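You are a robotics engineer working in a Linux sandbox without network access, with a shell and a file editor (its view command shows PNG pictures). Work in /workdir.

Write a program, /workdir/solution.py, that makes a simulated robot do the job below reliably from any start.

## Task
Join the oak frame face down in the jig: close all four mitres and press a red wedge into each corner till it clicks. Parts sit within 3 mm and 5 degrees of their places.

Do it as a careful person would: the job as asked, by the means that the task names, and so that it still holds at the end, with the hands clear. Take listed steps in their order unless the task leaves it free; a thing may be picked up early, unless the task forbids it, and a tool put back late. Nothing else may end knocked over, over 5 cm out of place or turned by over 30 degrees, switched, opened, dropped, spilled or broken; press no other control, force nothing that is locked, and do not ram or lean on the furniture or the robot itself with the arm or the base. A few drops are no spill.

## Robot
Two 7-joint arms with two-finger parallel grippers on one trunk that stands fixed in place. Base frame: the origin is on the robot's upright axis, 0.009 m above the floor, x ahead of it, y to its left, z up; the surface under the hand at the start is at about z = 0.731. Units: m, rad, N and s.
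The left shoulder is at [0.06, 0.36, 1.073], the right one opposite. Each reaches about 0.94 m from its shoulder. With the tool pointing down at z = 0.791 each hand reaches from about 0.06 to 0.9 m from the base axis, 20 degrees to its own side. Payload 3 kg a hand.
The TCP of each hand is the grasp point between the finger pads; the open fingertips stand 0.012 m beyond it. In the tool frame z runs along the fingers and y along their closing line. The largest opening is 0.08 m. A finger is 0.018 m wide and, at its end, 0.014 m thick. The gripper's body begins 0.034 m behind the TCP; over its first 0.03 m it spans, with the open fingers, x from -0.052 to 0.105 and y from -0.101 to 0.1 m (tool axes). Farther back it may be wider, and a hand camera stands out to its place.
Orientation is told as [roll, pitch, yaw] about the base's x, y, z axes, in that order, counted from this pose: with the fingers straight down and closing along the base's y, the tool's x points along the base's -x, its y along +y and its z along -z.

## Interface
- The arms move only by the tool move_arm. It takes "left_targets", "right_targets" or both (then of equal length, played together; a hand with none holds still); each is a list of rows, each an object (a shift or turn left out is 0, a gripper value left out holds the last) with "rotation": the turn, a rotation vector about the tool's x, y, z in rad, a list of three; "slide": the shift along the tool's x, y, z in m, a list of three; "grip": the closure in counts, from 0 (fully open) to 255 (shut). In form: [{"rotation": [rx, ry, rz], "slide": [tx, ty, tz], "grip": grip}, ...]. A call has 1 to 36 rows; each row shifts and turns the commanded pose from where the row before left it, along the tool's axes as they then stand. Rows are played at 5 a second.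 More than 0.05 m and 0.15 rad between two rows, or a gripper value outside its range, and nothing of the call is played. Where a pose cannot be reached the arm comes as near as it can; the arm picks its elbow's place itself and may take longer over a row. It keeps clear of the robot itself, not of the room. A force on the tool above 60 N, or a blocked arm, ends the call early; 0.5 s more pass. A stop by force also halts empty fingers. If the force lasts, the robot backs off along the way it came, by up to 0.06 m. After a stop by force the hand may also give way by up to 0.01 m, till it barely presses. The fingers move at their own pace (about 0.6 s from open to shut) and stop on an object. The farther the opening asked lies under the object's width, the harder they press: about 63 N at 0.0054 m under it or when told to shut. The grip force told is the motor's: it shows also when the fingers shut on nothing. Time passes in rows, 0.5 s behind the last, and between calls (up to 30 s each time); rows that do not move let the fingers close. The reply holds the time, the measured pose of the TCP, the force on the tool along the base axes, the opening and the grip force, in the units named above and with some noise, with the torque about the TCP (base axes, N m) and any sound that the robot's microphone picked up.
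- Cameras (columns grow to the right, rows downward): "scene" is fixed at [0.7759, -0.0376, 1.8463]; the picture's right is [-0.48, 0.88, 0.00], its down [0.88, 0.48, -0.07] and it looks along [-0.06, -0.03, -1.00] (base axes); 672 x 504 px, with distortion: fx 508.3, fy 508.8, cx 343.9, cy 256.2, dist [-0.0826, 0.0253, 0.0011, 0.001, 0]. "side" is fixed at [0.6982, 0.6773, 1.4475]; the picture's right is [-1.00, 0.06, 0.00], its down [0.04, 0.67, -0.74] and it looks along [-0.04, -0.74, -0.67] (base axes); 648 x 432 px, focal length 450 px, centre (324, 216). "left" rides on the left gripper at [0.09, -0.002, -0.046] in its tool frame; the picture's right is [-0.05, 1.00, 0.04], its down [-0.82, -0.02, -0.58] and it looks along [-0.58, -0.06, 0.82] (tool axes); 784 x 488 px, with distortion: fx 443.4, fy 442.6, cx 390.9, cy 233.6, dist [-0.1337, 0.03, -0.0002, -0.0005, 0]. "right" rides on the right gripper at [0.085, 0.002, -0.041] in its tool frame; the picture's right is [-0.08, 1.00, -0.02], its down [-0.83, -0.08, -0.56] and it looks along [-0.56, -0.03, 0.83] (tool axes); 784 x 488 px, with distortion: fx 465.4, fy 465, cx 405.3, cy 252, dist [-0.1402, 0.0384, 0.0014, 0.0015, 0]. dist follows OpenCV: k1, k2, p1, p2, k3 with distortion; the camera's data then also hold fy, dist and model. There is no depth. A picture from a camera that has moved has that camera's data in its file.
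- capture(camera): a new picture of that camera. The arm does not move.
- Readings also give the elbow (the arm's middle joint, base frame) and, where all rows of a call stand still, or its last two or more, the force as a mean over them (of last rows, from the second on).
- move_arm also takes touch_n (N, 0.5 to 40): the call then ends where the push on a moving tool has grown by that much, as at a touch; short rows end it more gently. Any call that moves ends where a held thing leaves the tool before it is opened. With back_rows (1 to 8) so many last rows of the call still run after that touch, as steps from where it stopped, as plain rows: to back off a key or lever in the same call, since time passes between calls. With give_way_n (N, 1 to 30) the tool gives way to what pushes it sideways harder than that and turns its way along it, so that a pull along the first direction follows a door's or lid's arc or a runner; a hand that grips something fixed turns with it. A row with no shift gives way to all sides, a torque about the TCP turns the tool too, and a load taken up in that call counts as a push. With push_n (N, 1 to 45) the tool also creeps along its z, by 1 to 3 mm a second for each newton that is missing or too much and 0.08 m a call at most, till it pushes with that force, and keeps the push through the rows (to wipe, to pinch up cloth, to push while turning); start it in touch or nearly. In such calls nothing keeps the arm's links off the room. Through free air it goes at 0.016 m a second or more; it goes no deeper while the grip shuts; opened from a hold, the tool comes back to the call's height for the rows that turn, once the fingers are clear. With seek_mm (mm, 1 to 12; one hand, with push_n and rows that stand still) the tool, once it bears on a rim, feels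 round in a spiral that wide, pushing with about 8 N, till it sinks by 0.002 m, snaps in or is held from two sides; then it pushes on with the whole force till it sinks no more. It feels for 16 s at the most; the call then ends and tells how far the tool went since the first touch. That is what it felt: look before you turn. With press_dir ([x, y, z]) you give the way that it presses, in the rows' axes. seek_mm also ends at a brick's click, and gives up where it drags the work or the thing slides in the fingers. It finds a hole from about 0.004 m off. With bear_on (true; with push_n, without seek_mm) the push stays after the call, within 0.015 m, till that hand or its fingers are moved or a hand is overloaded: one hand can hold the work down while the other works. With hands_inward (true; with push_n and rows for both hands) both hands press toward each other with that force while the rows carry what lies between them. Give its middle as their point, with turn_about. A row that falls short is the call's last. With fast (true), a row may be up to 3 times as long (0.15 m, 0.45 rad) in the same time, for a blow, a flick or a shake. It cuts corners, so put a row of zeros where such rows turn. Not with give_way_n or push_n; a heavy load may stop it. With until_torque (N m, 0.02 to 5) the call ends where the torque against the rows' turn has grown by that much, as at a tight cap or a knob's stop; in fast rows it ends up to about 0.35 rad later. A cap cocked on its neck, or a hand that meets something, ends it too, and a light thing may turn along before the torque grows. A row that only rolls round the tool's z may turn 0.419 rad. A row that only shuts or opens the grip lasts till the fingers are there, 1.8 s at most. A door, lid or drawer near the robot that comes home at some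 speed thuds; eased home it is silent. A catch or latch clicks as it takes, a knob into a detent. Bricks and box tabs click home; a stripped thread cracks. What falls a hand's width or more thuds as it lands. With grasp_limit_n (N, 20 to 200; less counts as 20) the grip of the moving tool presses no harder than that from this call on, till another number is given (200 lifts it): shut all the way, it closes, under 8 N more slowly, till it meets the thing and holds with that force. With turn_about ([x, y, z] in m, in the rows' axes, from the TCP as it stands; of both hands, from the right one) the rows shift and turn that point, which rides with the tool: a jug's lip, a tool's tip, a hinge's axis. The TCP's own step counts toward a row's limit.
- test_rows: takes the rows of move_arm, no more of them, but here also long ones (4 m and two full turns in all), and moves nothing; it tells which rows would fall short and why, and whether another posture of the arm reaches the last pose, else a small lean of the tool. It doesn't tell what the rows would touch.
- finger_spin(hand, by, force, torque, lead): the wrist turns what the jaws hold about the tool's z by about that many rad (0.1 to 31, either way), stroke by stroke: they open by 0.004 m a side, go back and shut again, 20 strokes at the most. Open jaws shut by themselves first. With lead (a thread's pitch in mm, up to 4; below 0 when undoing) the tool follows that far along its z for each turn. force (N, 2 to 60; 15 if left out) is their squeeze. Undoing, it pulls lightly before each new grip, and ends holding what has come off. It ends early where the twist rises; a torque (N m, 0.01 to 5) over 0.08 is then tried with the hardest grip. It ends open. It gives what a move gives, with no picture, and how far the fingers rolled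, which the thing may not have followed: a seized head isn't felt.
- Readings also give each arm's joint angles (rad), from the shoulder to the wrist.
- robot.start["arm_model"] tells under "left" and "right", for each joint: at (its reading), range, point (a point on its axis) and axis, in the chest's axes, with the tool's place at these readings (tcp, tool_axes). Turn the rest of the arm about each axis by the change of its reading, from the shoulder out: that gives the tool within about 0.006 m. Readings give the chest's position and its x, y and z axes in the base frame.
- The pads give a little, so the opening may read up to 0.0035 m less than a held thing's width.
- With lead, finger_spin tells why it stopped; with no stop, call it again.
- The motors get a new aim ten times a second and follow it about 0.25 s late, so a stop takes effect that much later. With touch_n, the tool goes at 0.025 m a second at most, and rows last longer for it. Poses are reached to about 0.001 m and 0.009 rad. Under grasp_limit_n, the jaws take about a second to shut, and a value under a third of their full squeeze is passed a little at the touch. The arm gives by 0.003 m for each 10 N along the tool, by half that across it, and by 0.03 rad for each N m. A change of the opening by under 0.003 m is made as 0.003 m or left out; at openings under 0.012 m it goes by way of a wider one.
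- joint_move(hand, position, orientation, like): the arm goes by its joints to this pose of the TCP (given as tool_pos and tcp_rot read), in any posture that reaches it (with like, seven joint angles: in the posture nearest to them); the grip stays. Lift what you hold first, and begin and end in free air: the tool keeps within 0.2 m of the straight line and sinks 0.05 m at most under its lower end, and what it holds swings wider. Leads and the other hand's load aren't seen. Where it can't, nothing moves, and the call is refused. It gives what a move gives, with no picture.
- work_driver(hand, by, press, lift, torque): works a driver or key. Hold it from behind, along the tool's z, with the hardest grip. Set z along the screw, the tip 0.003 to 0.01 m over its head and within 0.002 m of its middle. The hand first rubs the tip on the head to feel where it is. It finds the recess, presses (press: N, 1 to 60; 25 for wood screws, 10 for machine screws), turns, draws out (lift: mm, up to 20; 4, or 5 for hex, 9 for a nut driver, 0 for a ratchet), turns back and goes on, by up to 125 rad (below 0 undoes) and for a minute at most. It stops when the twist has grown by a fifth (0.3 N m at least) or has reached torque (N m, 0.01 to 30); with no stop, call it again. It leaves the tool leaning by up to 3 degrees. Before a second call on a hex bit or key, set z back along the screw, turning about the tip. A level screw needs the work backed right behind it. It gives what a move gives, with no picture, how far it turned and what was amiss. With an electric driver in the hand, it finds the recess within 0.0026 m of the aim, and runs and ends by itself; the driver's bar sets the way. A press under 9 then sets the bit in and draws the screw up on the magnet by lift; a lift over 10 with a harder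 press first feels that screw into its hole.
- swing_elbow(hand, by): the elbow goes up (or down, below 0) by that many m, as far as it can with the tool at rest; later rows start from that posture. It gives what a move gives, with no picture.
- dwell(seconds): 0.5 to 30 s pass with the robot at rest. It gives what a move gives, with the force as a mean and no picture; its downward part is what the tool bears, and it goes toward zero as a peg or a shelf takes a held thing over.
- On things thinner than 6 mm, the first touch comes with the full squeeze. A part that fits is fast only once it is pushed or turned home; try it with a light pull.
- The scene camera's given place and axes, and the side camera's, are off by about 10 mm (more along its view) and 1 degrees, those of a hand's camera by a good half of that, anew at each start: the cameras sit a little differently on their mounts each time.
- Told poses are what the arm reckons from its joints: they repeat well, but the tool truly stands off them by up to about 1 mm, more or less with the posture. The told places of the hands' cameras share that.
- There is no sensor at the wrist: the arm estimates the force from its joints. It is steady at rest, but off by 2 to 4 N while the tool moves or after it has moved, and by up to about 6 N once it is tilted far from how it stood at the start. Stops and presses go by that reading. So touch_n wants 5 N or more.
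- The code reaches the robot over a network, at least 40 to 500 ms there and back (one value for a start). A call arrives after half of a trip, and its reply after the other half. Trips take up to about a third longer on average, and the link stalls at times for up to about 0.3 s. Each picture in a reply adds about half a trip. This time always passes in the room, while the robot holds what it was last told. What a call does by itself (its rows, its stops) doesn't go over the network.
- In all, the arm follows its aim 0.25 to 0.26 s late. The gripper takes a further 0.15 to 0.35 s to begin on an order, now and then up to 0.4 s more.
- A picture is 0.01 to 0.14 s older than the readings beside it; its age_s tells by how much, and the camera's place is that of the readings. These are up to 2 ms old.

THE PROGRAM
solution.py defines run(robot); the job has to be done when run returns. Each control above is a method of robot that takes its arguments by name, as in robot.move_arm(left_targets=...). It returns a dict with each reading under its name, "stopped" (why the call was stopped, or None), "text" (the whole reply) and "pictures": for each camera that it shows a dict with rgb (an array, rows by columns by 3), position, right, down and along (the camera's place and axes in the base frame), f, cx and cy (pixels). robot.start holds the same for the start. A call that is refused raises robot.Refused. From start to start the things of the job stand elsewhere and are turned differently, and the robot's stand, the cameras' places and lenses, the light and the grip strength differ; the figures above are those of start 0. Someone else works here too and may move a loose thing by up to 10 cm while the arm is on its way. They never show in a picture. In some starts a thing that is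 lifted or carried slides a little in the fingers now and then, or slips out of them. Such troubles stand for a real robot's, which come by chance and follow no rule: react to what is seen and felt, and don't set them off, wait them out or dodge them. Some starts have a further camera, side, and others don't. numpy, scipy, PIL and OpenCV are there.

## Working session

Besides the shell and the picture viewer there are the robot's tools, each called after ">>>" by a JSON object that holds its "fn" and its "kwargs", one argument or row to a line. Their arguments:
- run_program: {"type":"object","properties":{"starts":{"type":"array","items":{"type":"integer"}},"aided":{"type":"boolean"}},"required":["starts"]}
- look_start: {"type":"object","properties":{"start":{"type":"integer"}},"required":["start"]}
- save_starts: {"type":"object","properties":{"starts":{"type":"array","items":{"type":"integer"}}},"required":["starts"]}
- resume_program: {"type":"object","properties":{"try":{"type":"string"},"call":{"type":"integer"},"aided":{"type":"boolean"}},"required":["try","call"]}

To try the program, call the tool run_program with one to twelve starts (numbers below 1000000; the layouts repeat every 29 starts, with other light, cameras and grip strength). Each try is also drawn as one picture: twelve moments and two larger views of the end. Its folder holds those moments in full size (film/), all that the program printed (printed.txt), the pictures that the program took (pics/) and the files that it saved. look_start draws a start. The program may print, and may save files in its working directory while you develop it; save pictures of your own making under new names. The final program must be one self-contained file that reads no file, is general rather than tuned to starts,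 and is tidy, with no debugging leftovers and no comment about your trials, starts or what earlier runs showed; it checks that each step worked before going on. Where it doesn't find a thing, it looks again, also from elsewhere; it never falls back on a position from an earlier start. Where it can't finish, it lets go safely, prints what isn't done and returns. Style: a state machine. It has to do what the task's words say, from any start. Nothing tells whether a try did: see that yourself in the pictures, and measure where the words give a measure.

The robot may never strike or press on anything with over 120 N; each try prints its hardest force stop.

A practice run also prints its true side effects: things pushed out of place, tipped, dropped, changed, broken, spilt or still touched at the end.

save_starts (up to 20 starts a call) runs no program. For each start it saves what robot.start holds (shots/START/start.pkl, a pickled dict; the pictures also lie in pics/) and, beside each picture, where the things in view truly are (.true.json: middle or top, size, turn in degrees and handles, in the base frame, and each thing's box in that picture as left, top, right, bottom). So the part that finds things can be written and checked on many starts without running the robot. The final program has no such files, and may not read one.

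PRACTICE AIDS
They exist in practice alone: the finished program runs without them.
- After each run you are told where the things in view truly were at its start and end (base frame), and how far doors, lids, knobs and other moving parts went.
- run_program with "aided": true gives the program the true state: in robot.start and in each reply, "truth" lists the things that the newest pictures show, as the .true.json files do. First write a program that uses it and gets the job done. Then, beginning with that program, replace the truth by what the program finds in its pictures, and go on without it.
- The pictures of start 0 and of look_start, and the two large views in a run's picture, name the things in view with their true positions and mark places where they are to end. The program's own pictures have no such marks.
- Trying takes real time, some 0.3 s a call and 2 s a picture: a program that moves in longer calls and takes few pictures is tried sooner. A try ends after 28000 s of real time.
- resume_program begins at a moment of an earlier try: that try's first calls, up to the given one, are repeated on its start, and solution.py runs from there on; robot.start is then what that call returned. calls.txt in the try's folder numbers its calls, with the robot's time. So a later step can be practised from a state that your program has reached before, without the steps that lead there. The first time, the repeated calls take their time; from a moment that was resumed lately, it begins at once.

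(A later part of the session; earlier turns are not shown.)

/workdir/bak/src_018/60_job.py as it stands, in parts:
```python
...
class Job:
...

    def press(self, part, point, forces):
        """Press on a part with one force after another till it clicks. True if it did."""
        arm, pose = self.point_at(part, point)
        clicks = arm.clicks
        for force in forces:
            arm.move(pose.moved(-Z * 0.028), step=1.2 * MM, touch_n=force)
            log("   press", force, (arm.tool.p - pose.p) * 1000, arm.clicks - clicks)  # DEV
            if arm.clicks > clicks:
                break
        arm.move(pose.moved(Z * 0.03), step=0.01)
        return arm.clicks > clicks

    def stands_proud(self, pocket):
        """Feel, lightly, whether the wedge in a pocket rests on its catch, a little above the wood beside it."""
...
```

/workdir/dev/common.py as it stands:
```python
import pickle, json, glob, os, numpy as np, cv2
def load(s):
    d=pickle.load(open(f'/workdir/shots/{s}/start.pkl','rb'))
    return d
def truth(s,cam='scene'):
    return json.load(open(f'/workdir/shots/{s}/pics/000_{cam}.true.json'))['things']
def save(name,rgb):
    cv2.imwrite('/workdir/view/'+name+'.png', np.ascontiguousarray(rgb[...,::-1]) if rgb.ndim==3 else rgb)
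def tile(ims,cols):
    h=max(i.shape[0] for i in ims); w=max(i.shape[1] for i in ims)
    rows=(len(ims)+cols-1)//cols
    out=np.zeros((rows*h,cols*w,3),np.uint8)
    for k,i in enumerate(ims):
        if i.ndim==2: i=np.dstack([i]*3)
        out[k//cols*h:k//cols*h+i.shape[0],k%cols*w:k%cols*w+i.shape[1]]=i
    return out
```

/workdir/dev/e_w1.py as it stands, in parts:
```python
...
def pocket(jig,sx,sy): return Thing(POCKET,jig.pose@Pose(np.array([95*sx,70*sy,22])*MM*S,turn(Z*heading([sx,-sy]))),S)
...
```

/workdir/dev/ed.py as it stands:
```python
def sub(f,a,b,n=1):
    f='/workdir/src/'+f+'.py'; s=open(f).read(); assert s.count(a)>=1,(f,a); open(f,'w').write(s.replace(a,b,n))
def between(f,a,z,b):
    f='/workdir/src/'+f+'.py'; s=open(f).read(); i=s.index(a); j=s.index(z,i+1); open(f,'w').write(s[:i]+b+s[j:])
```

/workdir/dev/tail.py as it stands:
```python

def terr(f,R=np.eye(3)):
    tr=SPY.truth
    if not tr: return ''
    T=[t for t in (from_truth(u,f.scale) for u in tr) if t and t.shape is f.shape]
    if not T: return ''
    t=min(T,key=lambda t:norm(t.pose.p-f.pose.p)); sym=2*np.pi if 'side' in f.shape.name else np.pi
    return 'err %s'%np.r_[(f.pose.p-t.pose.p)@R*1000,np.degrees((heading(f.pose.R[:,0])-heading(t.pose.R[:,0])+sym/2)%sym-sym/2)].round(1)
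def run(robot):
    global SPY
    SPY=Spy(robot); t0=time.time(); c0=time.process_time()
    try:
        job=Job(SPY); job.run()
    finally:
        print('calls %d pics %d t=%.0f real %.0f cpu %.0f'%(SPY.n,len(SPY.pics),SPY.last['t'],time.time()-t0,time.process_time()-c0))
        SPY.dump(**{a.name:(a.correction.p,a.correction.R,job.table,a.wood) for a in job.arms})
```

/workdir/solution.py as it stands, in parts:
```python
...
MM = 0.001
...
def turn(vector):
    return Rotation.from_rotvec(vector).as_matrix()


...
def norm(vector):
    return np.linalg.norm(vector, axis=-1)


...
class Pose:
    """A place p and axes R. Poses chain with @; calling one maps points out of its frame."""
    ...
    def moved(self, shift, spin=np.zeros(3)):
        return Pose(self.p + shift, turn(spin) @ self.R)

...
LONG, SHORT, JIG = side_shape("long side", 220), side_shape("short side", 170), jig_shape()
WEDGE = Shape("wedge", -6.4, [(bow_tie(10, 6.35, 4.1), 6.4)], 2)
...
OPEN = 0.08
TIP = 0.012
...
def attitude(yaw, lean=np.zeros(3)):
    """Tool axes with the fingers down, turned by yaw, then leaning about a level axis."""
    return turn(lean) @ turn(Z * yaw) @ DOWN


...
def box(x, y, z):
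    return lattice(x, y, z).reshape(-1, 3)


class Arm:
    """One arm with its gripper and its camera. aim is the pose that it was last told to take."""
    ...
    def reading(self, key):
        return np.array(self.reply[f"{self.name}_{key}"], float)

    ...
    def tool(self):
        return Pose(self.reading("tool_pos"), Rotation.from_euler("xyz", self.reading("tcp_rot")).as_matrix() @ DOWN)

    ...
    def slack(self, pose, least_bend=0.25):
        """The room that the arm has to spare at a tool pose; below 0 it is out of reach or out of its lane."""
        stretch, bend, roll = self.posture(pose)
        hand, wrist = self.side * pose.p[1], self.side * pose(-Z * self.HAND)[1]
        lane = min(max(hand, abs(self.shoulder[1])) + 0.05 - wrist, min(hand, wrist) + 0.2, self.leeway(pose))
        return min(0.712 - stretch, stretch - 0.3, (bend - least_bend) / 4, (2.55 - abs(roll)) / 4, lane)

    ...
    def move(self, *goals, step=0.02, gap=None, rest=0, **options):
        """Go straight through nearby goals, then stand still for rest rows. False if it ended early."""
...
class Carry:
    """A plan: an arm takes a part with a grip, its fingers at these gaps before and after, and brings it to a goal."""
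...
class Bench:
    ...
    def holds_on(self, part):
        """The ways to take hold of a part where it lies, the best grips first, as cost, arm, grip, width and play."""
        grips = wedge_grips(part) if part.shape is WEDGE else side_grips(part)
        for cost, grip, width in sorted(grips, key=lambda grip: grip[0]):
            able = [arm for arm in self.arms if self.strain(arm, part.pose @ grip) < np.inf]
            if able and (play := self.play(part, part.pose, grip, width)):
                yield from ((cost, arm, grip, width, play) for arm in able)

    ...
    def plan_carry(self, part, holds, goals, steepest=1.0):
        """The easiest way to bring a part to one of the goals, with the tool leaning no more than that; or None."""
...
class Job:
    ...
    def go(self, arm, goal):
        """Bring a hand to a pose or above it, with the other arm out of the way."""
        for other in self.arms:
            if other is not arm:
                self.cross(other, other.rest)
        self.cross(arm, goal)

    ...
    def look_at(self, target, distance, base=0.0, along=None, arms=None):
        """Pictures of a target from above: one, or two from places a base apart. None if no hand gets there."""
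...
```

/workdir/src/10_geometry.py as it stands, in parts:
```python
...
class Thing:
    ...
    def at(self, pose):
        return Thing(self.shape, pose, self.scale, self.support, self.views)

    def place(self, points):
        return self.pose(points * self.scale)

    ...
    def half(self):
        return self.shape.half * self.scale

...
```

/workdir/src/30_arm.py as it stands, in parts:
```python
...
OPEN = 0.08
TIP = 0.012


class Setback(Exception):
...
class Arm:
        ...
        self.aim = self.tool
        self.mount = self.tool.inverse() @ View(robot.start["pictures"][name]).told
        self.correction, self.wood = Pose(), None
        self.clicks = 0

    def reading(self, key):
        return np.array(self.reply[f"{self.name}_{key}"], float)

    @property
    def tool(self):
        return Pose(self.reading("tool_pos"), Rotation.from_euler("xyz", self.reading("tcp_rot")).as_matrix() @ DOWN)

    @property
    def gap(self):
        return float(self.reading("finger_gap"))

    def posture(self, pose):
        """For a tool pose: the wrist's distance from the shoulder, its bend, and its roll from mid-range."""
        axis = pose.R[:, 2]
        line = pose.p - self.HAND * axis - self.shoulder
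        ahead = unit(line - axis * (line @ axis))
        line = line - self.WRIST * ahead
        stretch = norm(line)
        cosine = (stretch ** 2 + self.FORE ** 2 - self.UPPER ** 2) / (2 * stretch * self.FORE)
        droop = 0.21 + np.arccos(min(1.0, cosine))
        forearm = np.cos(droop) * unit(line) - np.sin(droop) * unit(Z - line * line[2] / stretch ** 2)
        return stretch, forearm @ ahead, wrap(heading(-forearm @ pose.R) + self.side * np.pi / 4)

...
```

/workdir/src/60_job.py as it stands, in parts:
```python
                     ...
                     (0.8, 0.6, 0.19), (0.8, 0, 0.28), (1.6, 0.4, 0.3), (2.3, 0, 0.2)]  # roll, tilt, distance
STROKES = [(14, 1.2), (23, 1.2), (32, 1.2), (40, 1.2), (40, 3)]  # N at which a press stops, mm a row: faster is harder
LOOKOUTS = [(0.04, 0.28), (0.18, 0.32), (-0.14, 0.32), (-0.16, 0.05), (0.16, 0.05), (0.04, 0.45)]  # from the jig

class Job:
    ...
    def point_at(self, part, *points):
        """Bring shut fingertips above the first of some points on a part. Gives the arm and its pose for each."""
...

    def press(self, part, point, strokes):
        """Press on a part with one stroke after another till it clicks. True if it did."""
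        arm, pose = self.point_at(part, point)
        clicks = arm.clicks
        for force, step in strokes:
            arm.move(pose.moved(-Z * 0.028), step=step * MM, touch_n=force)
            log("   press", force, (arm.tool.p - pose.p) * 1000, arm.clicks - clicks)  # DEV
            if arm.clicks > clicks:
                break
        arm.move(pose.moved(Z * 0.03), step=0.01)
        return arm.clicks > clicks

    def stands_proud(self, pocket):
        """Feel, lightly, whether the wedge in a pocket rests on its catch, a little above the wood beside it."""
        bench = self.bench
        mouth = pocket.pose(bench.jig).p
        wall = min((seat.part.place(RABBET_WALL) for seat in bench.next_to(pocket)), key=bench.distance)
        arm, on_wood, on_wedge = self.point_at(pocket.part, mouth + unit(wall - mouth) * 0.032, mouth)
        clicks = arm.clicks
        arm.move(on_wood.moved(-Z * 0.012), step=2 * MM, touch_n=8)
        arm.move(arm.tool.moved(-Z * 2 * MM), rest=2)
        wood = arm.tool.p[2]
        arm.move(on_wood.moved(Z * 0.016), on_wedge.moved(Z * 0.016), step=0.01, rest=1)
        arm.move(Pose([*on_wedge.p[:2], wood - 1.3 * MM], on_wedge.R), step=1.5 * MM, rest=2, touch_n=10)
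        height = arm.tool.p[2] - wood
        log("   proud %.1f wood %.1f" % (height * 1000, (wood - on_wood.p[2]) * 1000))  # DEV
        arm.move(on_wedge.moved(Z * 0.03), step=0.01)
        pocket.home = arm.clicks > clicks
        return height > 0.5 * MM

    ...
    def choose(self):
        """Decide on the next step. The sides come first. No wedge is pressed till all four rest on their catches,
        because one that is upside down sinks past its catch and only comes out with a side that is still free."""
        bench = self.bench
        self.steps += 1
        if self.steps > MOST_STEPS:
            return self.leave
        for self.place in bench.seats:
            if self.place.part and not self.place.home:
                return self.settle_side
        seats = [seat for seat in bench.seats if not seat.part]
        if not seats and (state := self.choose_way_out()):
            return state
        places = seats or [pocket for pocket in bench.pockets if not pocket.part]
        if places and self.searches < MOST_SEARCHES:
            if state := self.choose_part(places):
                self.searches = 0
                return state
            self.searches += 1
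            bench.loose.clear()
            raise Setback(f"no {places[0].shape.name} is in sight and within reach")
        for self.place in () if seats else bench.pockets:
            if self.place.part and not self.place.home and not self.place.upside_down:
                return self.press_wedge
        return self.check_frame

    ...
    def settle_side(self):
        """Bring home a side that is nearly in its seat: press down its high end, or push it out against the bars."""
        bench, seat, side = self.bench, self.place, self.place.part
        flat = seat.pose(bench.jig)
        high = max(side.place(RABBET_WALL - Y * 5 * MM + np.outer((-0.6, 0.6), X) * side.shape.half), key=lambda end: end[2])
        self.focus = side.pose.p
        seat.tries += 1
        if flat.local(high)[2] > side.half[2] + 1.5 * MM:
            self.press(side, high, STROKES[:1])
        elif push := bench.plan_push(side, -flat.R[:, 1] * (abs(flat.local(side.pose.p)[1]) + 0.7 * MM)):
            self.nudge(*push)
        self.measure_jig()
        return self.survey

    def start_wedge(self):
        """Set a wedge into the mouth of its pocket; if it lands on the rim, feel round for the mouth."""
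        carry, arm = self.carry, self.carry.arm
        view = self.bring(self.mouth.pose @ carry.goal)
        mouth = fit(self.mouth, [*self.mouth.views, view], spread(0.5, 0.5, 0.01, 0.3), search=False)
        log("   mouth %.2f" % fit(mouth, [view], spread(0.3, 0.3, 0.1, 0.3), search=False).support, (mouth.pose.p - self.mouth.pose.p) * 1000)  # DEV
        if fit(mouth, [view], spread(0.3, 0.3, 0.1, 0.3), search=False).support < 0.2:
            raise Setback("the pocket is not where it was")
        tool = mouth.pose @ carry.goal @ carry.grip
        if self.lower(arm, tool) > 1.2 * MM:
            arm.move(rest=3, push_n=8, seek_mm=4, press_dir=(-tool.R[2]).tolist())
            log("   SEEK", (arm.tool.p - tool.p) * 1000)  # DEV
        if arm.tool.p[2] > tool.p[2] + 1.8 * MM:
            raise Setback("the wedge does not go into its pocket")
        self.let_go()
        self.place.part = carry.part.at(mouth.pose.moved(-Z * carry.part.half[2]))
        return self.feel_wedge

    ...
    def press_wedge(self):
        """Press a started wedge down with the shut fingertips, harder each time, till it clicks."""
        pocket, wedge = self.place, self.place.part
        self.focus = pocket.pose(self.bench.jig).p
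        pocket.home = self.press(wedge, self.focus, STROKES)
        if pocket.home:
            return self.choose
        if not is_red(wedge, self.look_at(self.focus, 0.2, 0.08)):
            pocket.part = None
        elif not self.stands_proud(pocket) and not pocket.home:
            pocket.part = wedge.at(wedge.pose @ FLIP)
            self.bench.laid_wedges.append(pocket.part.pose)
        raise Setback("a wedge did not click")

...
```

View /workdir/runs/020_start306/film.png

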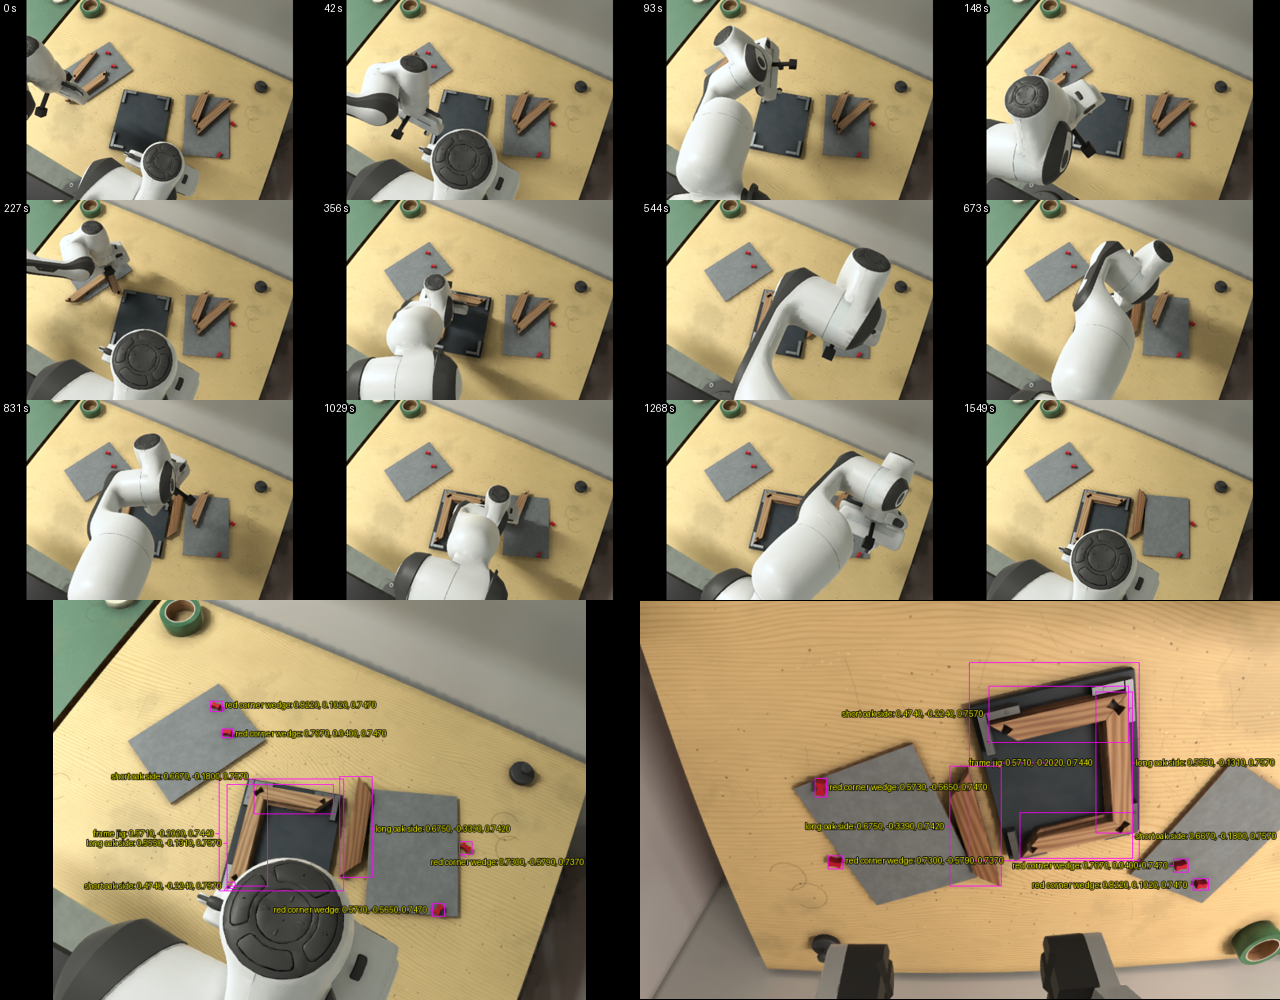

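```bash
cd /workdir && cat > dev/x_head.py <<'E'
np.set_printoptions(suppress=True,linewidth=220,precision=1)
def log(*a): pass
def bare(robot,name):
    a=Arm.__new__(Arm); a.robot,a.name,a.reply=robot,name,robot.start; a.side=1 if name=='left' else -1
    a.shoulder=np.array([.06,.36*a.side,1.073]); a.aim=a.tool; a.clicks=0; return a
E
cat > dev/x2.py <<'E'
def run(robot):
    a=bare(robot,'right'); top=0.7815
    W=[((.5950,-.0010),43,(0,0)),((.5875,-.2015),43,(0,0)),((.7355,-.2075),43,(0.26,0.0)),((.7435,-.0068),43,(0.2,0.2))]
    for (x,y),yaw,(ly,lx) in W:
        R=attitude(np.radians(yaw))@turn(-Y*ly+X*lx)
        c=box((-9*MM,9*MM),(-14*MM,14*MM),[TIP])@R.T; low=c[c[:,2]<c[:,2].min()+1e-4].mean(0)
        pose=Pose(np.array([x,y,top])-low,R)
        a.move(a.aim.moved(Z*.02),pose.moved(Z*.04),pose.moved(Z*.006),rest=2)
        print('wedge',x,y,yaw,ly,lx)
        for d in (2,0,-2,-4,-6,-8,-10,-12,-14,-15):
            k=a.clicks; ok=a.move(pose.moved(Z*d*MM),step=MM,rest=2)
            print(d,(a.tool.p-pose.p)*1000,a.reading('mean force'),a.reading('ft_torque')*100,a.clicks-k)
            if a.clicks>k or not ok: break
        a.move(pose.moved(Z*.02))
E
cat src/10* src/20* src/30* dev/x_head.py dev/x2.py > solution.py
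```

```text
(no output)
```

>>> {"fn": "resume_program", "kwargs": {
  "try": "020_start300",
  "call": 422
}}

```text
start 300: the program ran to its end; ended at 630 s after 48 calls; force stops 0; side effects: none; picture: runs/021_start300/film.png
truly, at the start (base frame, m): frame jig middle [0.665, -0.105, 0.757], turned -92.0 degrees; long oak side middle [0.747, 0.251, 0.764], turned 140.0 degrees; short oak side middle [0.694, -0.337, 0.764], turned 4.0 degrees; long oak side middle [0.617, 0.113, 0.764], turned -164.0 degrees; short oak side middle [0.739, -0.445, 0.764], turned 4.0 degrees; red corner wedge middle [0.599, -0.266, 0.75], turned -161.0 degrees; red corner wedge middle [0.766, -0.288, 0.759], turned -82.0 degrees; red corner wedge middle [0.711, -0.51, 0.759], turned 119.0 degrees; red corner wedge middle [0.601, -0.413, 0.759], turned -68.0 degrees; short side board middle [0.68, -0.4, 0.748], turned -85.0 degrees; long side board middle [0.637, 0.169, 0.748], turned -95.0 degrees
truly, at the end (base frame, m): frame jig middle [0.665, -0.104, 0.757], turned -92.0 degrees; long oak side middle [0.594, -0.102, 0.77], turned -92.0 degrees; short oak side middle [0.669, -0.007, 0.77], turned 178.0 degrees; long oak side middle [0.736, -0.106, 0.77], turned 88.0 degrees; short oak side middle [0.662, -0.202, 0.77], turned -2.0 degrees; red corner wedge middle [0.735, -0.208, 0.776], turned 178.0 degrees; red corner wedge middle [0.588, -0.202, 0.774], turned -92.0 degrees; red corner wedge middle [0.594, -0.002, 0.776], turned -2.0 degrees; red corner wedge middle [0.742, -0.006, 0.776], turned -92.0 degrees; long side board middle [0.637, 0.169, 0.748], turned -95.0 degrees; short side board middle [0.68, -0.4, 0.748], turned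 -85.0 degrees
wedge 0.595 -0.001 43 0 0
2 [-0.4 -0.5  1.8] [ 0.2 -0.3  1.1] [ 2. 12. -3.] 0
0 [-0.1 -0.3  1. ] [ 0.2 -0.7  3.8] [12. 11. -1.] 0
-2 [0.3 0.  0.9] [-0.8 -1.4  7.8] [10. 16. -2.] 0
-4 [0.7 0.4 0.8] [-2.1 -3.  12.8] [ 6. 16.  0.] 0
-6 [0.8 0.4 0.8] [-2.9 -4.1 17.2] [ 4. 19. -2.] 0
-8 [0.9 0.4 0.7] [-4.7 -5.3 21.6] [ 4. 20. -1.] 0
-10 [0.9 0.5 0.6] [-6.4 -6.5 25.8] [ 0. 25. -5.] 0
-12 [1.  0.5 0.6] [-7.9 -7.6 29.8] [-1. 27. -4.] 0
-14 [1.1 0.6 0.5] [-8.9 -6.7 33.3] [-2. 30. -5.] 0
-15 [1.2 0.6 0.5] [-9.8 -7.3 35.4] [-2. 28. -3.] 0
wedge 0.5875 -0.2015 43 0 0
2 [ 0.2 -0.4  1.2] [-0.6 -0.5  1.8] [ 3. -5.  4.] 0
0 [ 0.4 -0.3  1.2] [-1.5 -0.8  5.3] [ 4. -2.  3.] 0
-2 [ 0.4 -0.2  1.1] [-1.3 -1.3  9.1] [ 2. -4.  4.] 0
-4 [ 0.6 -0.2  1. ] [-3.5 -2.2 15.8] [-3.  2.  4.] 0
-6 [ 0.8 -0.2  0.9] [-5.6 -2.9 20.7] [-3.  8. -1.] 0
-8 [ 0.9 -0.2  0.8] [-7.4 -3.5 25.2] [-3. 10.  1.] 0
-10 [ 1.  -0.2  0.7] [-9.1 -4.1 29.8] [-4. 13.  0.] 0
-12 [ 1.1 -0.1  0.6] [-10.8  -4.7  34.4] [-7. 15. -4.] 0
-14 [ 1.3 -0.1  0.5] [-12.6  -5.3  38.8] [-9. 17. -3.] 0
-15 [1.8 0.2 0.2] [-10.6  -4.5  37.8] [-16.  17.   3.] 1
wedge 0.7355 -0.2075 43 0.26 0.0
2 [ 0.3 -0.6  0.9] [-0.1 -0.2  4.6] [14. 11. 13.] 0
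0 [ 0.5 -0.5  0.8] [-1.4 -0.3  6.7] [15. 14. 10.] 0
-2 [ 0.5 -0.4  0.8] [-0.7 -0.3  9.6] [11. 16. 11.] 0
-4 [ 0.6 -0.5  0.7] [-2.1  0.9 13.1] [14. 18.  9.] 0
-6 [ 0.6 -0.5  0.6] [-3.7  0.7 16.7] [14. 21.  8.] 0
-8 [ 0.7 -0.5  0.5] [-5.3  0.4 20.2] [10. 24.  8.] 0
-10 [ 2.3 -1.7  0.6] [-0.7 -1.6 21. ] [15. 27.  7.] 0
-12 [ 2.3 -1.7  0.5] [-1.5 -0.9 24.3] [15. 31.  5.] 0
-14 [ 2.3 -1.7  0.4] [-3.1 -1.3 27.9] [13. 33.  6.] 0
-15 [ 2.4 -1.7  0.4] [-3.9 -1.4 29.8] [16. 35.  6.] 0
wedge 0.7435 -0.0068 43 0.2 0.2
2 [-0.4 -1.4  1. ] [-0.3 -0.6  1.7] [10. 14. 14.] 0
0 [-0.2 -1.3  0.8] [-0.6 -1.   4.4] [12. 19. 13.] 0
-2 [-0.  -1.2  0.5] [-2.6 -2.2  7.7] [13. 24. 14.] 0
-4 [ 0.4 -1.2  0. ] [-3.8 -3.  10.5] [10. 29. 15.] 0
-6 [ 0.5 -1.3 -0.1] [-4.6 -3.5 12.4] [11. 34. 16.] 0
-8 [ 0.5 -1.3 -0.3] [-6.1 -4.4 15.7] [ 8. 40. 20.] 0
-10 [ 0.6 -1.3 -0.5] [-6.7 -4.8 17.3] [10. 43. 18.] 0
-12 [ 0.6 -1.1 -0.7] [-8.1 -5.8 20.6] [10. 47. 20.] 0
-14 [ 0.6 -1.1 -1. ] [-9.5 -6.8 23.9] [10. 50. 22.] 0
-15 [ 0.7 -1.1 -1.1] [-10.2  -7.2  25.5] [10. 55. 22.] 0
```

```bash
cd /workdir && cat > dev/x2.py <<'E'
def run(robot):
    a=bare(robot,'right'); top=0.7815
    W=[((.5950,-.0010),43,(0,0)),((.5875,-.2015),43,(0,0)),((.7355,-.2075),43,(0.26,0.0)),((.7435,-.0068),43,(0.,0.))]
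    for (x,y),yaw,(ly,lx) in W:
        R=attitude(np.radians(yaw))@turn(-Y*ly+X*lx)
        c=box((-9*MM,9*MM),(-14*MM,14*MM),[TIP])@R.T; low=c[c[:,2]<c[:,2].min()+1e-4].mean(0)
        pose=Pose(np.array([x,y,top])-low,R)
        a.move(a.aim.moved(Z*.02),pose.moved(Z*.04),pose.moved(Z*.006),rest=2); zero=a.reading('mean force')
        a.move(pose.moved(-Z*MM),step=MM,rest=2)
        print('wedge',x,y,yaw,ly,lx,zero)
        for f in (12,20,26,30,34,38,42,46,50,53,56,56):
            k=a.clicks; ok=a.move(a.aim.moved((a.reading('mean force')-zero-Z*f)*np.array([.35,.35,.5])*MM),step=MM,rest=2)
            print(f,(a.aim.p-pose.p)*1000,(a.tool.p-pose.p)*1000,a.reading('mean force'),a.reading('ft_torque')*100,a.clicks-k)
            if a.clicks>k or not ok: break
        a.move(pose,pose.moved(Z*.02),step=.005)
E
cat src/10* src/20* src/30* dev/x_head.py dev/x2.py > solution.py
```

```text
(no output)
```

>>> {"fn": "resume_program", "kwargs": {
  "try": "020_start300",
  "call": 422
}}

```text
start 300: the program ran to its end; ended at 627 s after 38 calls; force stops 0; side effects: none; picture: runs/022_start300/film.png
truly, at the start (base frame, m): frame jig middle [0.665, -0.105, 0.757], turned -92.0 degrees; long oak side middle [0.747, 0.251, 0.764], turned 140.0 degrees; short oak side middle [0.694, -0.337, 0.764], turned 4.0 degrees; long oak side middle [0.617, 0.113, 0.764], turned -164.0 degrees; short oak side middle [0.739, -0.445, 0.764], turned 4.0 degrees; red corner wedge middle [0.599, -0.266, 0.75], turned -161.0 degrees; red corner wedge middle [0.766, -0.288, 0.759], turned -82.0 degrees; red corner wedge middle [0.711, -0.51, 0.759], turned 119.0 degrees; red corner wedge middle [0.601, -0.413, 0.759], turned -68.0 degrees; short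 side board middle [0.68, -0.4, 0.748], turned -85.0 degrees; long side board middle [0.637, 0.169, 0.748], turned -95.0 degrees
truly, at the end (base frame, m): frame jig middle [0.665, -0.105, 0.757], turned -92.0 degrees; long oak side middle [0.594, -0.102, 0.77], turned -92.0 degrees; short oak side middle [0.668, -0.007, 0.77], turned 178.0 degrees; long oak side middle [0.736, -0.107, 0.77], turned 88.0 degrees; short oak side middle [0.662, -0.202, 0.77], turned -2.0 degrees; red corner wedge middle [0.736, -0.207, 0.774], turned 178.0 degrees; red corner wedge middle [0.588, -0.202, 0.774], turned -91.0 degrees; red corner wedge middle [0.594, -0.002, 0.774], turned -2.0 degrees; red corner wedge middle [0.742, -0.007, 0.774], turned -92.0 degrees; long side board middle [0.637, 0.169, 0.748], turned -95.0 degrees; short side board middle [0.68, -0.4, 0.748], turned -85.0 degrees
wedge 0.595 -0.001 43 0 0 [-0.1 -0.1  0.4]
12 [-0.6 -0.5 -3.6] [0.5 0.1 1. ] [-1.2 -0.7 10.8] [ 3. -3. -2.] 0
20 [-1.  -0.7 -8.4] [0.7 0.1 0.8] [-2.5 -2.7 20.1] [-2.  2. -2.] 0
26 [ -1.8  -1.6 -11.6] [0.8 0.  0.7] [-4.2 -2.3 25.6] [-6.  5. -3.] 0
30 [ -3.2  -2.3 -14. ] [0.6 0.1 0.7] [-0.7 -1.9 28.2] [-4.  1. -2.] 0
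34 [ -3.4  -3.  -17.1] [0.6 0.  0.5] [-3.1 -2.2 35.7] [-4.  4. -2.] 0
38 [ -4.4  -3.7 -18.4] [ 0.6 -0.1  0.5] [-0.9 -0.2 36.6] [-4.  2. -3.] 0
42 [ -4.7  -3.7 -21.4] [0.6 0.1 0.2] [-3.4 -1.8 42.6] [-8.  5. -6.] 0
46 [ -5.9  -4.3 -23.3] [ 0.6  0.  -0.1] [-0.5 -1.5 43.5] [-8. 30. -4.] 1
wedge 0.5875 -0.2015 43 0 0 [ 0.2 -0.2 -0.3]
12 [-0.5 -0.4 -3.4] [0.7 0.  1.1] [-0.7 -1.7 10.6] [ 6. 14. 13.] 0
20 [-0.8 -0.9 -8. ] [0.9 0.  0.9] [-2.6 -0.9 20.9] [ 5. 21. 10.] 0
26 [ -1.8  -1.1 -10.4] [0.9 0.  0.8] [-2.  -1.4 24.6] [ 4. 19. 10.] 0
30 [ -2.6  -1.5 -12.9] [0.8 0.  0.7] [-2.2 -2.1 30.5] [ 0. 24. 10.] 0
34 [ -3.4  -2.2 -14.5] [ 0.8 -0.1  0.6] [-2.6 -0.3 32.5] [ 6. 21.  8.] 0
38 [ -4.4  -2.2 -17.1] [-0.5 -0.5  0. ] [-3.5 -0.8 37.4] [-4. 44.  6.] 1
wedge 0.7355 -0.2075 43 0.26 0.0 [-0.6 -0.6  0.9]
12 [-0.4 -0.2 -4.5] [ 1.  -0.4  0.8] [-2.8 -1.4 10.9] [12.  7. 17.] 0
20 [-1.2 -0.5 -9.5] [ 1.  -0.4  0.6] [-3.8 -1.9 19.1] [ 9. 11. 16.] 0
26 [ -2.3  -0.9 -13.4] [ 1.  -0.4  0.5] [-3.7 -0.3 25.3] [ 6. 12. 19.] 0
30 [ -3.4  -0.8 -16.3] [ 1.3 -0.5  0.4] [-2.5 -0.2 28. ] [ 8. 12. 18.] 0
34 [ -4.1  -0.7 -19.7] [ 1.3 -0.5  0.2] [-3.1 -0.5 34.3] [ 7. 14. 17.] 0
38 [ -5.   -0.7 -22.1] [ 1.1 -0.4 -0.2] [-1.2 -0.5 36.9] [20. 24. 18.] 1
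wedge 0.7435 -0.0068 43 0.0 0.0 [-0.2 -0.8 -0.1]
12 [-0.1  0.3 -5.1] [ 2.  -0.4  1. ] [-2.1 -2.5 10.1] [ 2. 21. 12.] 0
20 [ -0.7  -0.3 -10. ] [ 2.  -0.3  0.8] [-2.9 -2.3 17.2] [ 2. 25. 12.] 0
26 [ -1.7  -0.8 -14.3] [ 2.1 -0.2  0.7] [-6.2 -4.2 24. ] [-5. 32. 14.] 0
30 [ -3.8  -2.  -17.3] [ 2.  -0.3  0.6] [-0.8 -0.2 26.6] [ 2. 25. 12.] 0
34 [ -4.   -1.8 -20.9] [ 1.7 -0.3  0.5] [-1.2 -1.4 32.3] [ 2. 26. 10.] 0
38 [ -4.4  -2.1 -23.7] [ 1.7 -0.3  0.1] [-2.3 -1.7 35. ] [-9. 42.  9.] 1
```

```bash
cd /workdir && sed -i 's/^    W=.*/    W=[((.5945,-.0015),43,(.17,.17)),((.5875,-.2015),43,(.17,-.17)),((.7355,-.2075),43,(0.17,0.17)),((.7420,-.0068),43,(0.,0.17))]/' dev/x2.py && cat src/10* src/20* src/30* dev/x_head.py dev/x2.py > solution.py
```

```text
(no output)
```

>>> {"fn": "resume_program", "kwargs": {
  "try": "020_start300",
  "call": 422
}}

```text
start 300: the program ran to its end; ended at 665 s after 60 calls; force stops 0; side effects: none; picture: runs/023_start300/film.png
truly, at the start (base frame, m): frame jig middle [0.665, -0.105, 0.757], turned -92.0 degrees; long oak side middle [0.747, 0.251, 0.764], turned 140.0 degrees; short oak side middle [0.694, -0.337, 0.764], turned 4.0 degrees; long oak side middle [0.617, 0.113, 0.764], turned -164.0 degrees; short oak side middle [0.739, -0.445, 0.764], turned 4.0 degrees; red corner wedge middle [0.599, -0.266, 0.75], turned -161.0 degrees; red corner wedge middle [0.766, -0.288, 0.759], turned -82.0 degrees; red corner wedge middle [0.711, -0.51, 0.759], turned 119.0 degrees; red corner wedge middle [0.601, -0.413, 0.759], turned -68.0 degrees; short side board middle [0.68, -0.4, 0.748], turned -85.0 degrees; long side board middle [0.637, 0.169, 0.748], turned -95.0 degrees
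truly, at the end (base frame, m): frame jig middle [0.665, -0.105, 0.757], turned -92.0 degrees; long oak side middle [0.594, -0.102, 0.77], turned -92.0 degrees; short oak side middle [0.668, -0.007, 0.77], turned 178.0 degrees; long oak side middle [0.736, -0.107, 0.77], turned 88.0 degrees; short oak side middle [0.662, -0.202, 0.77], turned -2.0 degrees; red corner wedge middle [0.735, -0.208, 0.776], turned 178.0 degrees; red corner wedge middle [0.587, -0.202, 0.776], turned -92.0 degrees; red corner wedge middle [0.594, -0.002, 0.776], turned -2.0 degrees; red corner wedge middle [0.742, -0.006, 0.776], turned -92.0 degrees; long side board middle [0.637, 0.169, 0.748], turned -95.0 degrees; short side board middle [0.68, -0.4, 0.748], turned -85.0 degrees
0.5 -1.2] [-2.1 -1.  31.7] [-12.   6.   9.] 0
34 [ -3.7   0.  -17.2] [-0.5  0.5 -1.3] [-3.9 -1.2 36.3] [-14.   5.  10.] 0
38 [ -4.8  -0.1 -18.8] [-0.6  0.5 -1.4] [-2.7 -1.1 39.9] [-18.   2.   7.] 0
42 [ -5.4  -0.1 -20.7] [-0.6  0.6 -1.4] [-0.7 -0.8 41.5] [-21.  -2.   8.] 0
46 [ -5.4  -0.  -23.7] [-0.6  0.6 -1.5] [-3.4 -1.2 48.4] [-25.  -3.   8.] 0
50 [ -6.3  -0.1 -25.4] [-0.7  0.6 -1.6] [-2.6 -1.1 52.1] [-31.  -5.   6.] 0
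53 [ -7.   -0.1 -26.6] [-0.6  0.4 -1.4] [-3.6 -1.2 54.5] [-34.  -6.   6.] 0
56 [ -7.9  -0.2 -28.2] [-0.6  0.4 -1.4] [-2.2 -1.  55.8] [-37. -10.   8.] 0
56 [ -8.4  -0.2 -29.1] [-0.6  0.4 -1.4] [-0.6 -0.8 57.2] [-35. -12.   8.] 0
wedge 0.7355 -0.2075 43 0.17 0.17 [-0.4 -1.1  1.1]
12 [ 0.2 -0.2 -5.9] [-0.   0.4 -0. ] [-3.4 -1.7 10.7] [18. 33.  3.] 0
20 [ -0.8  -0.4 -11.1] [-0.2  0.4 -0.5] [-4.  -2.6 18.8] [19. 43.  4.] 0
26 [ -2.1  -0.9 -15.2] [-0.2  0.4 -0.8] [-2.7 -1.5 23.2] [26. 46.  3.] 0
30 [ -2.9  -1.  -19.2] [-0.3  0.4 -1. ] [-2.9 -2.1 29.7] [26. 52.  6.] 0
34 [ -3.7  -1.4 -21.9] [-0.   0.6 -1.3] [-1.3 -2.1 32.4] [24. 55.  5.] 0
38 [ -4.   -1.7 -25.3] [-0.1  0.5 -1.3] [-1.5 -1.2 38.5] [26. 61.  3.] 0
42 [ -4.4  -1.7 -27.6] [-0.   0.5 -1.3] [-3.1 -1.7 42. ] [25. 62.  4.] 0
46 [ -5.3  -1.9 -30.2] [-0.1  0.5 -1.4] [-2.3 -2.  46.3] [28. 68.  5.] 0
50 [ -6.   -2.2 -32.6] [-0.1  0.5 -1.4] [-0.9 -2.1 49.2] [25. 68.  6.] 0
53 [ -6.2  -2.6 -35. ] [-0.1  0.5 -1.4] [-2.1 -1.  52.5] [27. 71.  4.] 0
56 [ -6.8  -2.5 -37.3] [-0.1  0.5 -1.5] [-1.5 -1.3 57.2] [27. 76.  6.] 0
56 [ -7.2  -2.5 -37.3] [-0.1  0.5 -1.5] [-1.5 -1.3 57.1] [26. 76.  4.] 0
wedge 0.742 -0.0068 43 0.0 0.17 [ 0.2 -0.3 -0.6]
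12 [ 0.  -0.4 -5.7] [ 0.5 -1.1  0.5] [-0.2 -0.9  7.8] [ 8. 23. 16.] 0
20 [ -0.1  -0.6 -11.5] [ 0.8 -1.3  0. ] [-6.  -5.8 18.4] [13. 38. 26.] 0
26 [ -2.3  -2.6 -15. ] [ 0.7 -1.4 -0.2] [-1.9 -2.3 20.8] [20. 35. 18.] 0
30 [ -3.   -3.3 -19.3] [ 0.6 -1.5 -0.2] [-1.1 -1.1 27. ] [21. 38. 17.] 0
34 [ -3.4  -3.6 -22.6] [ 0.7 -1.5 -0.2] [-3.7 -2.6 32. ] [18. 49. 17.] 0
38 [ -4.8  -4.4 -25.3] [ 0.6 -1.5 -0.2] [ 1.7 -0.1 35.4] [23. 46. 16.] 0
42 [ -4.3  -4.3 -28.3] [ 0.7 -1.5 -0.3] [-4.3 -2.6 40.8] [26. 59. 19.] 0
46 [ -5.8  -5.1 -30.6] [ 0.6 -1.6 -0.3] [ 1.3  0.  42.7] [28. 54. 15.] 0
50 [ -5.5  -5.  -33.9] [ 0.6 -1.6 -0.3] [-2.1 -2.  49.3] [29. 66. 16.] 0
53 [ -6.3  -5.6 -35.5] [ 0.6 -1.6 -0.3] [-2.9 -2.4 51. ] [28. 70. 14.] 0
56 [ -7.4  -6.3 -37.7] [ 0.6 -1.6 -0.3] [-1.  -0.9 53.2] [33. 69. 16.] 0
56 [ -7.8  -6.6 -38.8] [ 0.5 -1.6 -0.3] [ 0.9 -0.8 54.2] [33. 67. 17.] 0
```

```bash
cd /workdir && grep -n 'stopped' runs/020_start306/log.txt | grep -v TOUCH | cut -c1-330 | head; for s in 291 304 310; do grep -h -B4 '^!!' runs/020_start$s/log.txt | cut -c1-260; done; grep -B8 '^!!' runs/020_start312/log.txt | cut -c1-200
```

```text
244:  #199 t=302.4 join r 0  p [631.9  24.5 817.2] r [ -0.29   0.23 165.18] F [0.4, -2.2, -0.2] E [ 291. -207. 1246.] gap 0.0 19N stopped (right hand): the held thing left the tool; the commanded pose is now the measured one 
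245:!! the right arm stopped on its way
325:  #254 t=388.9 join r 0  p [ 688.9 -382.5  818.2] r [  0.17   0.17 174.29] F [-0.3, -0.9, -0.5] E [ 308. -355. 1286.] gap 0.0 19N stopped (right hand): the held thing left the tool; the commanded pose is now the measured one 
326:!! the right arm stopped on its way
1095:  #858 t=1342.2 move r 3  p [ 653.6 -325.1  767.2] r [-0.11 -0.11 13.12] F [-0.74, -1.44, 4.67] E [ 315. -345. 1276.] gap 0.0 0N stopped in row 1 (right hand): the force on the tool passed its limit at 71 N (the readings are from after the stop); the commanded pose is now the measured one {'stops so far': '1, the hardest at
  #209 t=289.4 move r 3  p [ 780.  -406.9  776. ] r [  0.11   0.   162.32] F [-0.23, 0.22, 1.39] E [ 363. -359. 1194.] gap 29.1 22N  
== lay_side
  #210 t=290.7 move r 3  p [ 779.9 -406.7  828.2] r [  0.11  -0.11 162.32] F [0.6, 1.2, 0.5] E [ 350. -360. 1223.] gap 29.1 22N  
  #211 t=293.2 join r 0  p [ 751.6 -343.2  827.5] r [  0.    -0.17 107.43] F [-0.8, 0.6, 0.5] E [ 335. -347. 1249.] gap 0.0 17N stopped (right hand): the held thing left the tool; the commanded pose is now the measured one 
!! the right arm stopped on its way
   lowered [ 0.47 -0.08  0.1 ] [-0.14 -0.01  0.03]
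  #157 t=198.0 move l 3  p [505.6 101.6 781.4] r [-0.11  0.17 15.53] F [-0.26, 0.75, 1.93] E [ 278.  313. 1312.] gap 30.5 46N  
== lay_side
  #158 t=199.3 move l 3  p [505.2 101.7 834.9] r [-0.17  0.17 15.53] F [-2.8, -2.0, 1.1] E [ 243.  322. 1341.] gap 0.0 36N stopped in row 3 (left hand): the held thing left the tool; the commanded pose is now the measured one 
!! the left hand could not rise
  #222 t=264.2 move l 3  p [718.8 194.6 775.6] r [0.11 0.   4.18] F [0.74, 0.62, 2.0] E [ 348.  338. 1225.] gap 28.3 28N  
== lay_side
  #223 t=265.3 move l 3  p [718.4 195.1 828.8] r [0.11 0.   4.18] F [-0.7, -0.5, -1.9] E [ 331.  341. 1255.] gap 28.3 28N  
  #224 t=266.5 join l 0  p [713.3 112.1 826. ] r [ 0.4   0.8  -3.21] F [0.8, -2.8, 1.4] E [ 346.  330. 1228.] gap 0.0 22N stopped (left hand): the held thing left the tool; the commanded pose is now the measured one 
!! the left arm stopped on its way
  #153 t=182.5 join r 0  p [616.4  61.5 898.8] r [ 32.03  13.12 -20.  ] F [-0.9, 1.3, 2.4] E [ 261. -230. 1296.] gap 40.3 0N  
  #154 t=184.4 join r 0  p [626.   74.7 877.7] r [ 17.07 -15.3   40.11] F [-1.3, 0.6, 2.8] E [ 268. -209. 1274.] gap 40.3 0N  
  #155 t=186.4 join r 0  p [634.7  87.6 854.9] r [ -3.61 -10.71 108.8 ] F [-1.8, 0.9, 0.6] E [ 286. -199. 1246.] gap 40.3 0N  
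  #156 t=188.4 join r 0  p [643.7 101.2 832.6] r [  0.11   0.11 174.81] F [-0.3, 0.3, 0.8] E [ 296. -177. 1204.] gap 40.3 0N  
  #157 t=189.7 move r 3  p [644.  101.  832.9] r [  0.     0.11 174.58] F [0.03, 0.07, 0.95] E [ 296. -177. 1204.] gap 40.3 0N  
  #158 t=190.4 move r 1  p [644.  101.  832.8] r [  0.11   0.11 174.58] F [0.03, 0.08, 0.95] E [ 296. -177. 1204.] gap 40.3 0N  
  #159 capture right -> pic 37
   hover 0.07 short side p=[628.32 101.39 751.43] rpy=[ -0.     0.01 175.63] s=1.0249 sup=0.07 err [-76.7 -12.6   0.4   1.6]
!! the short side is not where it was
```

```bash
cd /workdir/dev && python - <<'E'
from ed import *
between('60_job','    def press(self','    def stands_proud','''    def press(self, part, point, forces):
        """Press on a part with one force after another, easing off any pull to the side. True if it clicked."""
        arm, pose = self.point_at(part, point)
        clicks, idle = arm.clicks, arm.force
        arm.move(pose.moved(-Z * 0.012), step=2 * MM, touch_n=8)
        for force in forces:
            if arm.clicks > clicks or not arm.move(arm.aim.moved((arm.force - idle - Z * force) * GIVE), step=1.5 * MM, rest=2):
                break
            log("   press", force, (arm.tool.p - pose.p) * 1000, arm.force - idle, arm.clicks - clicks)  # DEV
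        arm.move(arm.tool, pose.moved(Z * 0.03), step=0.008)
        return arm.clicks > clicks

''')
between('60_job','STROKES =','LOOKOUTS =','PRESSES = (15, 24, 31, 37, 42, 47, 52, 56, 60, 66)\n')
sub('60_job','self.press(side, high, STROKES[:1])','self.press(side, high, (15, 15))')
sub('60_job','''        pocket.home = self.press(wedge, self.focus, STROKES)''','''        pocket.home = self.press(wedge, self.focus, PRESSES if pocket.tries else PRESSES[:-2])
        pocket.tries += 1''')
sub('60_job','''        self.place.part = carry.part.at(mouth.pose.moved(-Z * carry.part.half[2]))''','''        self.place.part, self.place.tries = carry.part.at(mouth.pose.moved(-Z * carry.part.half[2])), 0''')
sub('60_job','''        for self.place in () if seats else bench.pockets:
            if self.place.part and not self.place.home and not self.place.upside_down:''','''        for self.place in () if seats else sorted(bench.pockets, key=lambda pocket: pocket.tries):
            if self.place.part and not self.place.home and not self.place.upside_down and self.place.tries < 5:''')
sub('30_arm','TIP = 0.012\n','TIP = 0.012\nGIVE = np.array([0.35, 0.35, 0.48]) * MM  # how far an arm yields to a newton\n')
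sub('30_arm','''    def posture(self''','''    @property
    def force(self):
        return self.reading("contact_force")

    def posture(self''')
E
cat pics.py; sed -n 326,356p ../runs/020_start306/log.txt | grep capture
```

```text
# python pics.py RUN idx... [-c cols] [-s scale] -> view/p.png
import sys,argparse
from common import *
ap=argparse.ArgumentParser(); ap.add_argument('run'); ap.add_argument('idx',nargs='+',type=int); ap.add_argument('-c',type=int,default=2); ap.add_argument('-s',type=float,default=1); ap.add_argument('-b',nargs=4,type=int); ap.add_argument('-o',default='p')
a=ap.parse_args()
d=pickle.load(open(glob.glob('/workdir/runs/%s*/log.pkl'%a.run)[0],'rb'))['pics']
ims=[]
for i in a.idx:
    im=np.array(d[i]['pic']['rgb'])
    if a.b: im=im[a.b[1]:a.b[3],a.b[0]:a.b[2]]
    im=cv2.resize(im,None,fx=a.s,fy=a.s,interpolation=cv2.INTER_CUBIC if a.s>1 else cv2.INTER_AREA)
    cv2.putText(im,str(i),(4,18),0,.6,(0,255,255),2); ims.append(im)
save(a.o,tile(ims,a.c)); print(len(d))
  #261 capture right -> pic 56
  #264 capture right -> pic 57
  #268 capture right -> pic 58
  #272 capture right -> pic 59
  #275 capture right -> pic 60
```

```bash
cd /workdir && cat > dev/x3.py <<'E'
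class Job(Job):
    count=0
    def choose(self):
        b=self.bench; rng=self.rng=getattr(self,'rng',None) or np.random.default_rng(int(abs(b.jig.pose.p[1])*1e5))
        if self.count>=4 or self.setbacks>3: return self.leave
        for part in [p for p in b.loose if p.shape is not WEDGE]:
            holds=list(itertools.islice(b.holds_on(part),40))
            for _ in range(20):
                seat=b.seats[self.count]; roll=rng.choice([0,0,0,.5,-.5,.95,-.95])
                pose=seat.pose(b.jig)@Pose([rng.uniform(-.04,.04),rng.uniform(-.055,-.01),.05],turn(Z*(rng.normal()*.25+np.pi*rng.integers(2)))@turn(X*roll))
                c=b.plan_carry(part,holds,[(0,pose.moved(Z*.06*abs(roll)))]) if abs(roll)<.1 else next((Carry(a,part,g,w,(w+2*p,)*2,pose) for _,a,g,w,p in holds if a.slack(pose@g)>.01),None)
                if c: self.carry,self.place=c,None; log('roll',roll); return self.pick
        return self.leave
    def survey(self): return super().survey() if not self.count and not self.setbacks else self.choose
    def lay_aside(self):
        c=self.carry; arm=c.arm; self.count+=1
        self.go(arm,c.goal@c.grip); v=turn(Z*self.rng.uniform(0,7))@X*.03
        a=arm.aim; arm.move(a.moved(-v)); arm.move(a.moved(v),gap=OPEN,step=.031); self.holding=False
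        arm.move(arm.aim.moved(Z*.03))
        i=len(SPY.pics); self.look_at(np.append(c.goal.p[:2],self.table+.01),.4,along=Y)
        old=getattr(self,'old',[]); name='long oak' if c.part.shape is LONG else 'short oak'
        T=[t for t in SPY.truth if name in t['name'] and all(norm(np.array(t['centre'])-o)>.01 for o in old)]
        t=min(T,key=lambda t:norm(np.array(t['centre'])-c.goal.p)); self.old=old+[t['centre']]
        self.look_at(np.array(t['centre']),.27,.1,turn(Z*np.radians(t['yaw']))[:,0])
        log('DROP',i,len(SPY.pics),t); print(t['tilt'],end=' ')
        return self.choose
E
cat src/*.py dev/head.py dev/x3.py dev/tail.py > solution.py; python -m py_compile solution.py
```

```text
(no output)
```

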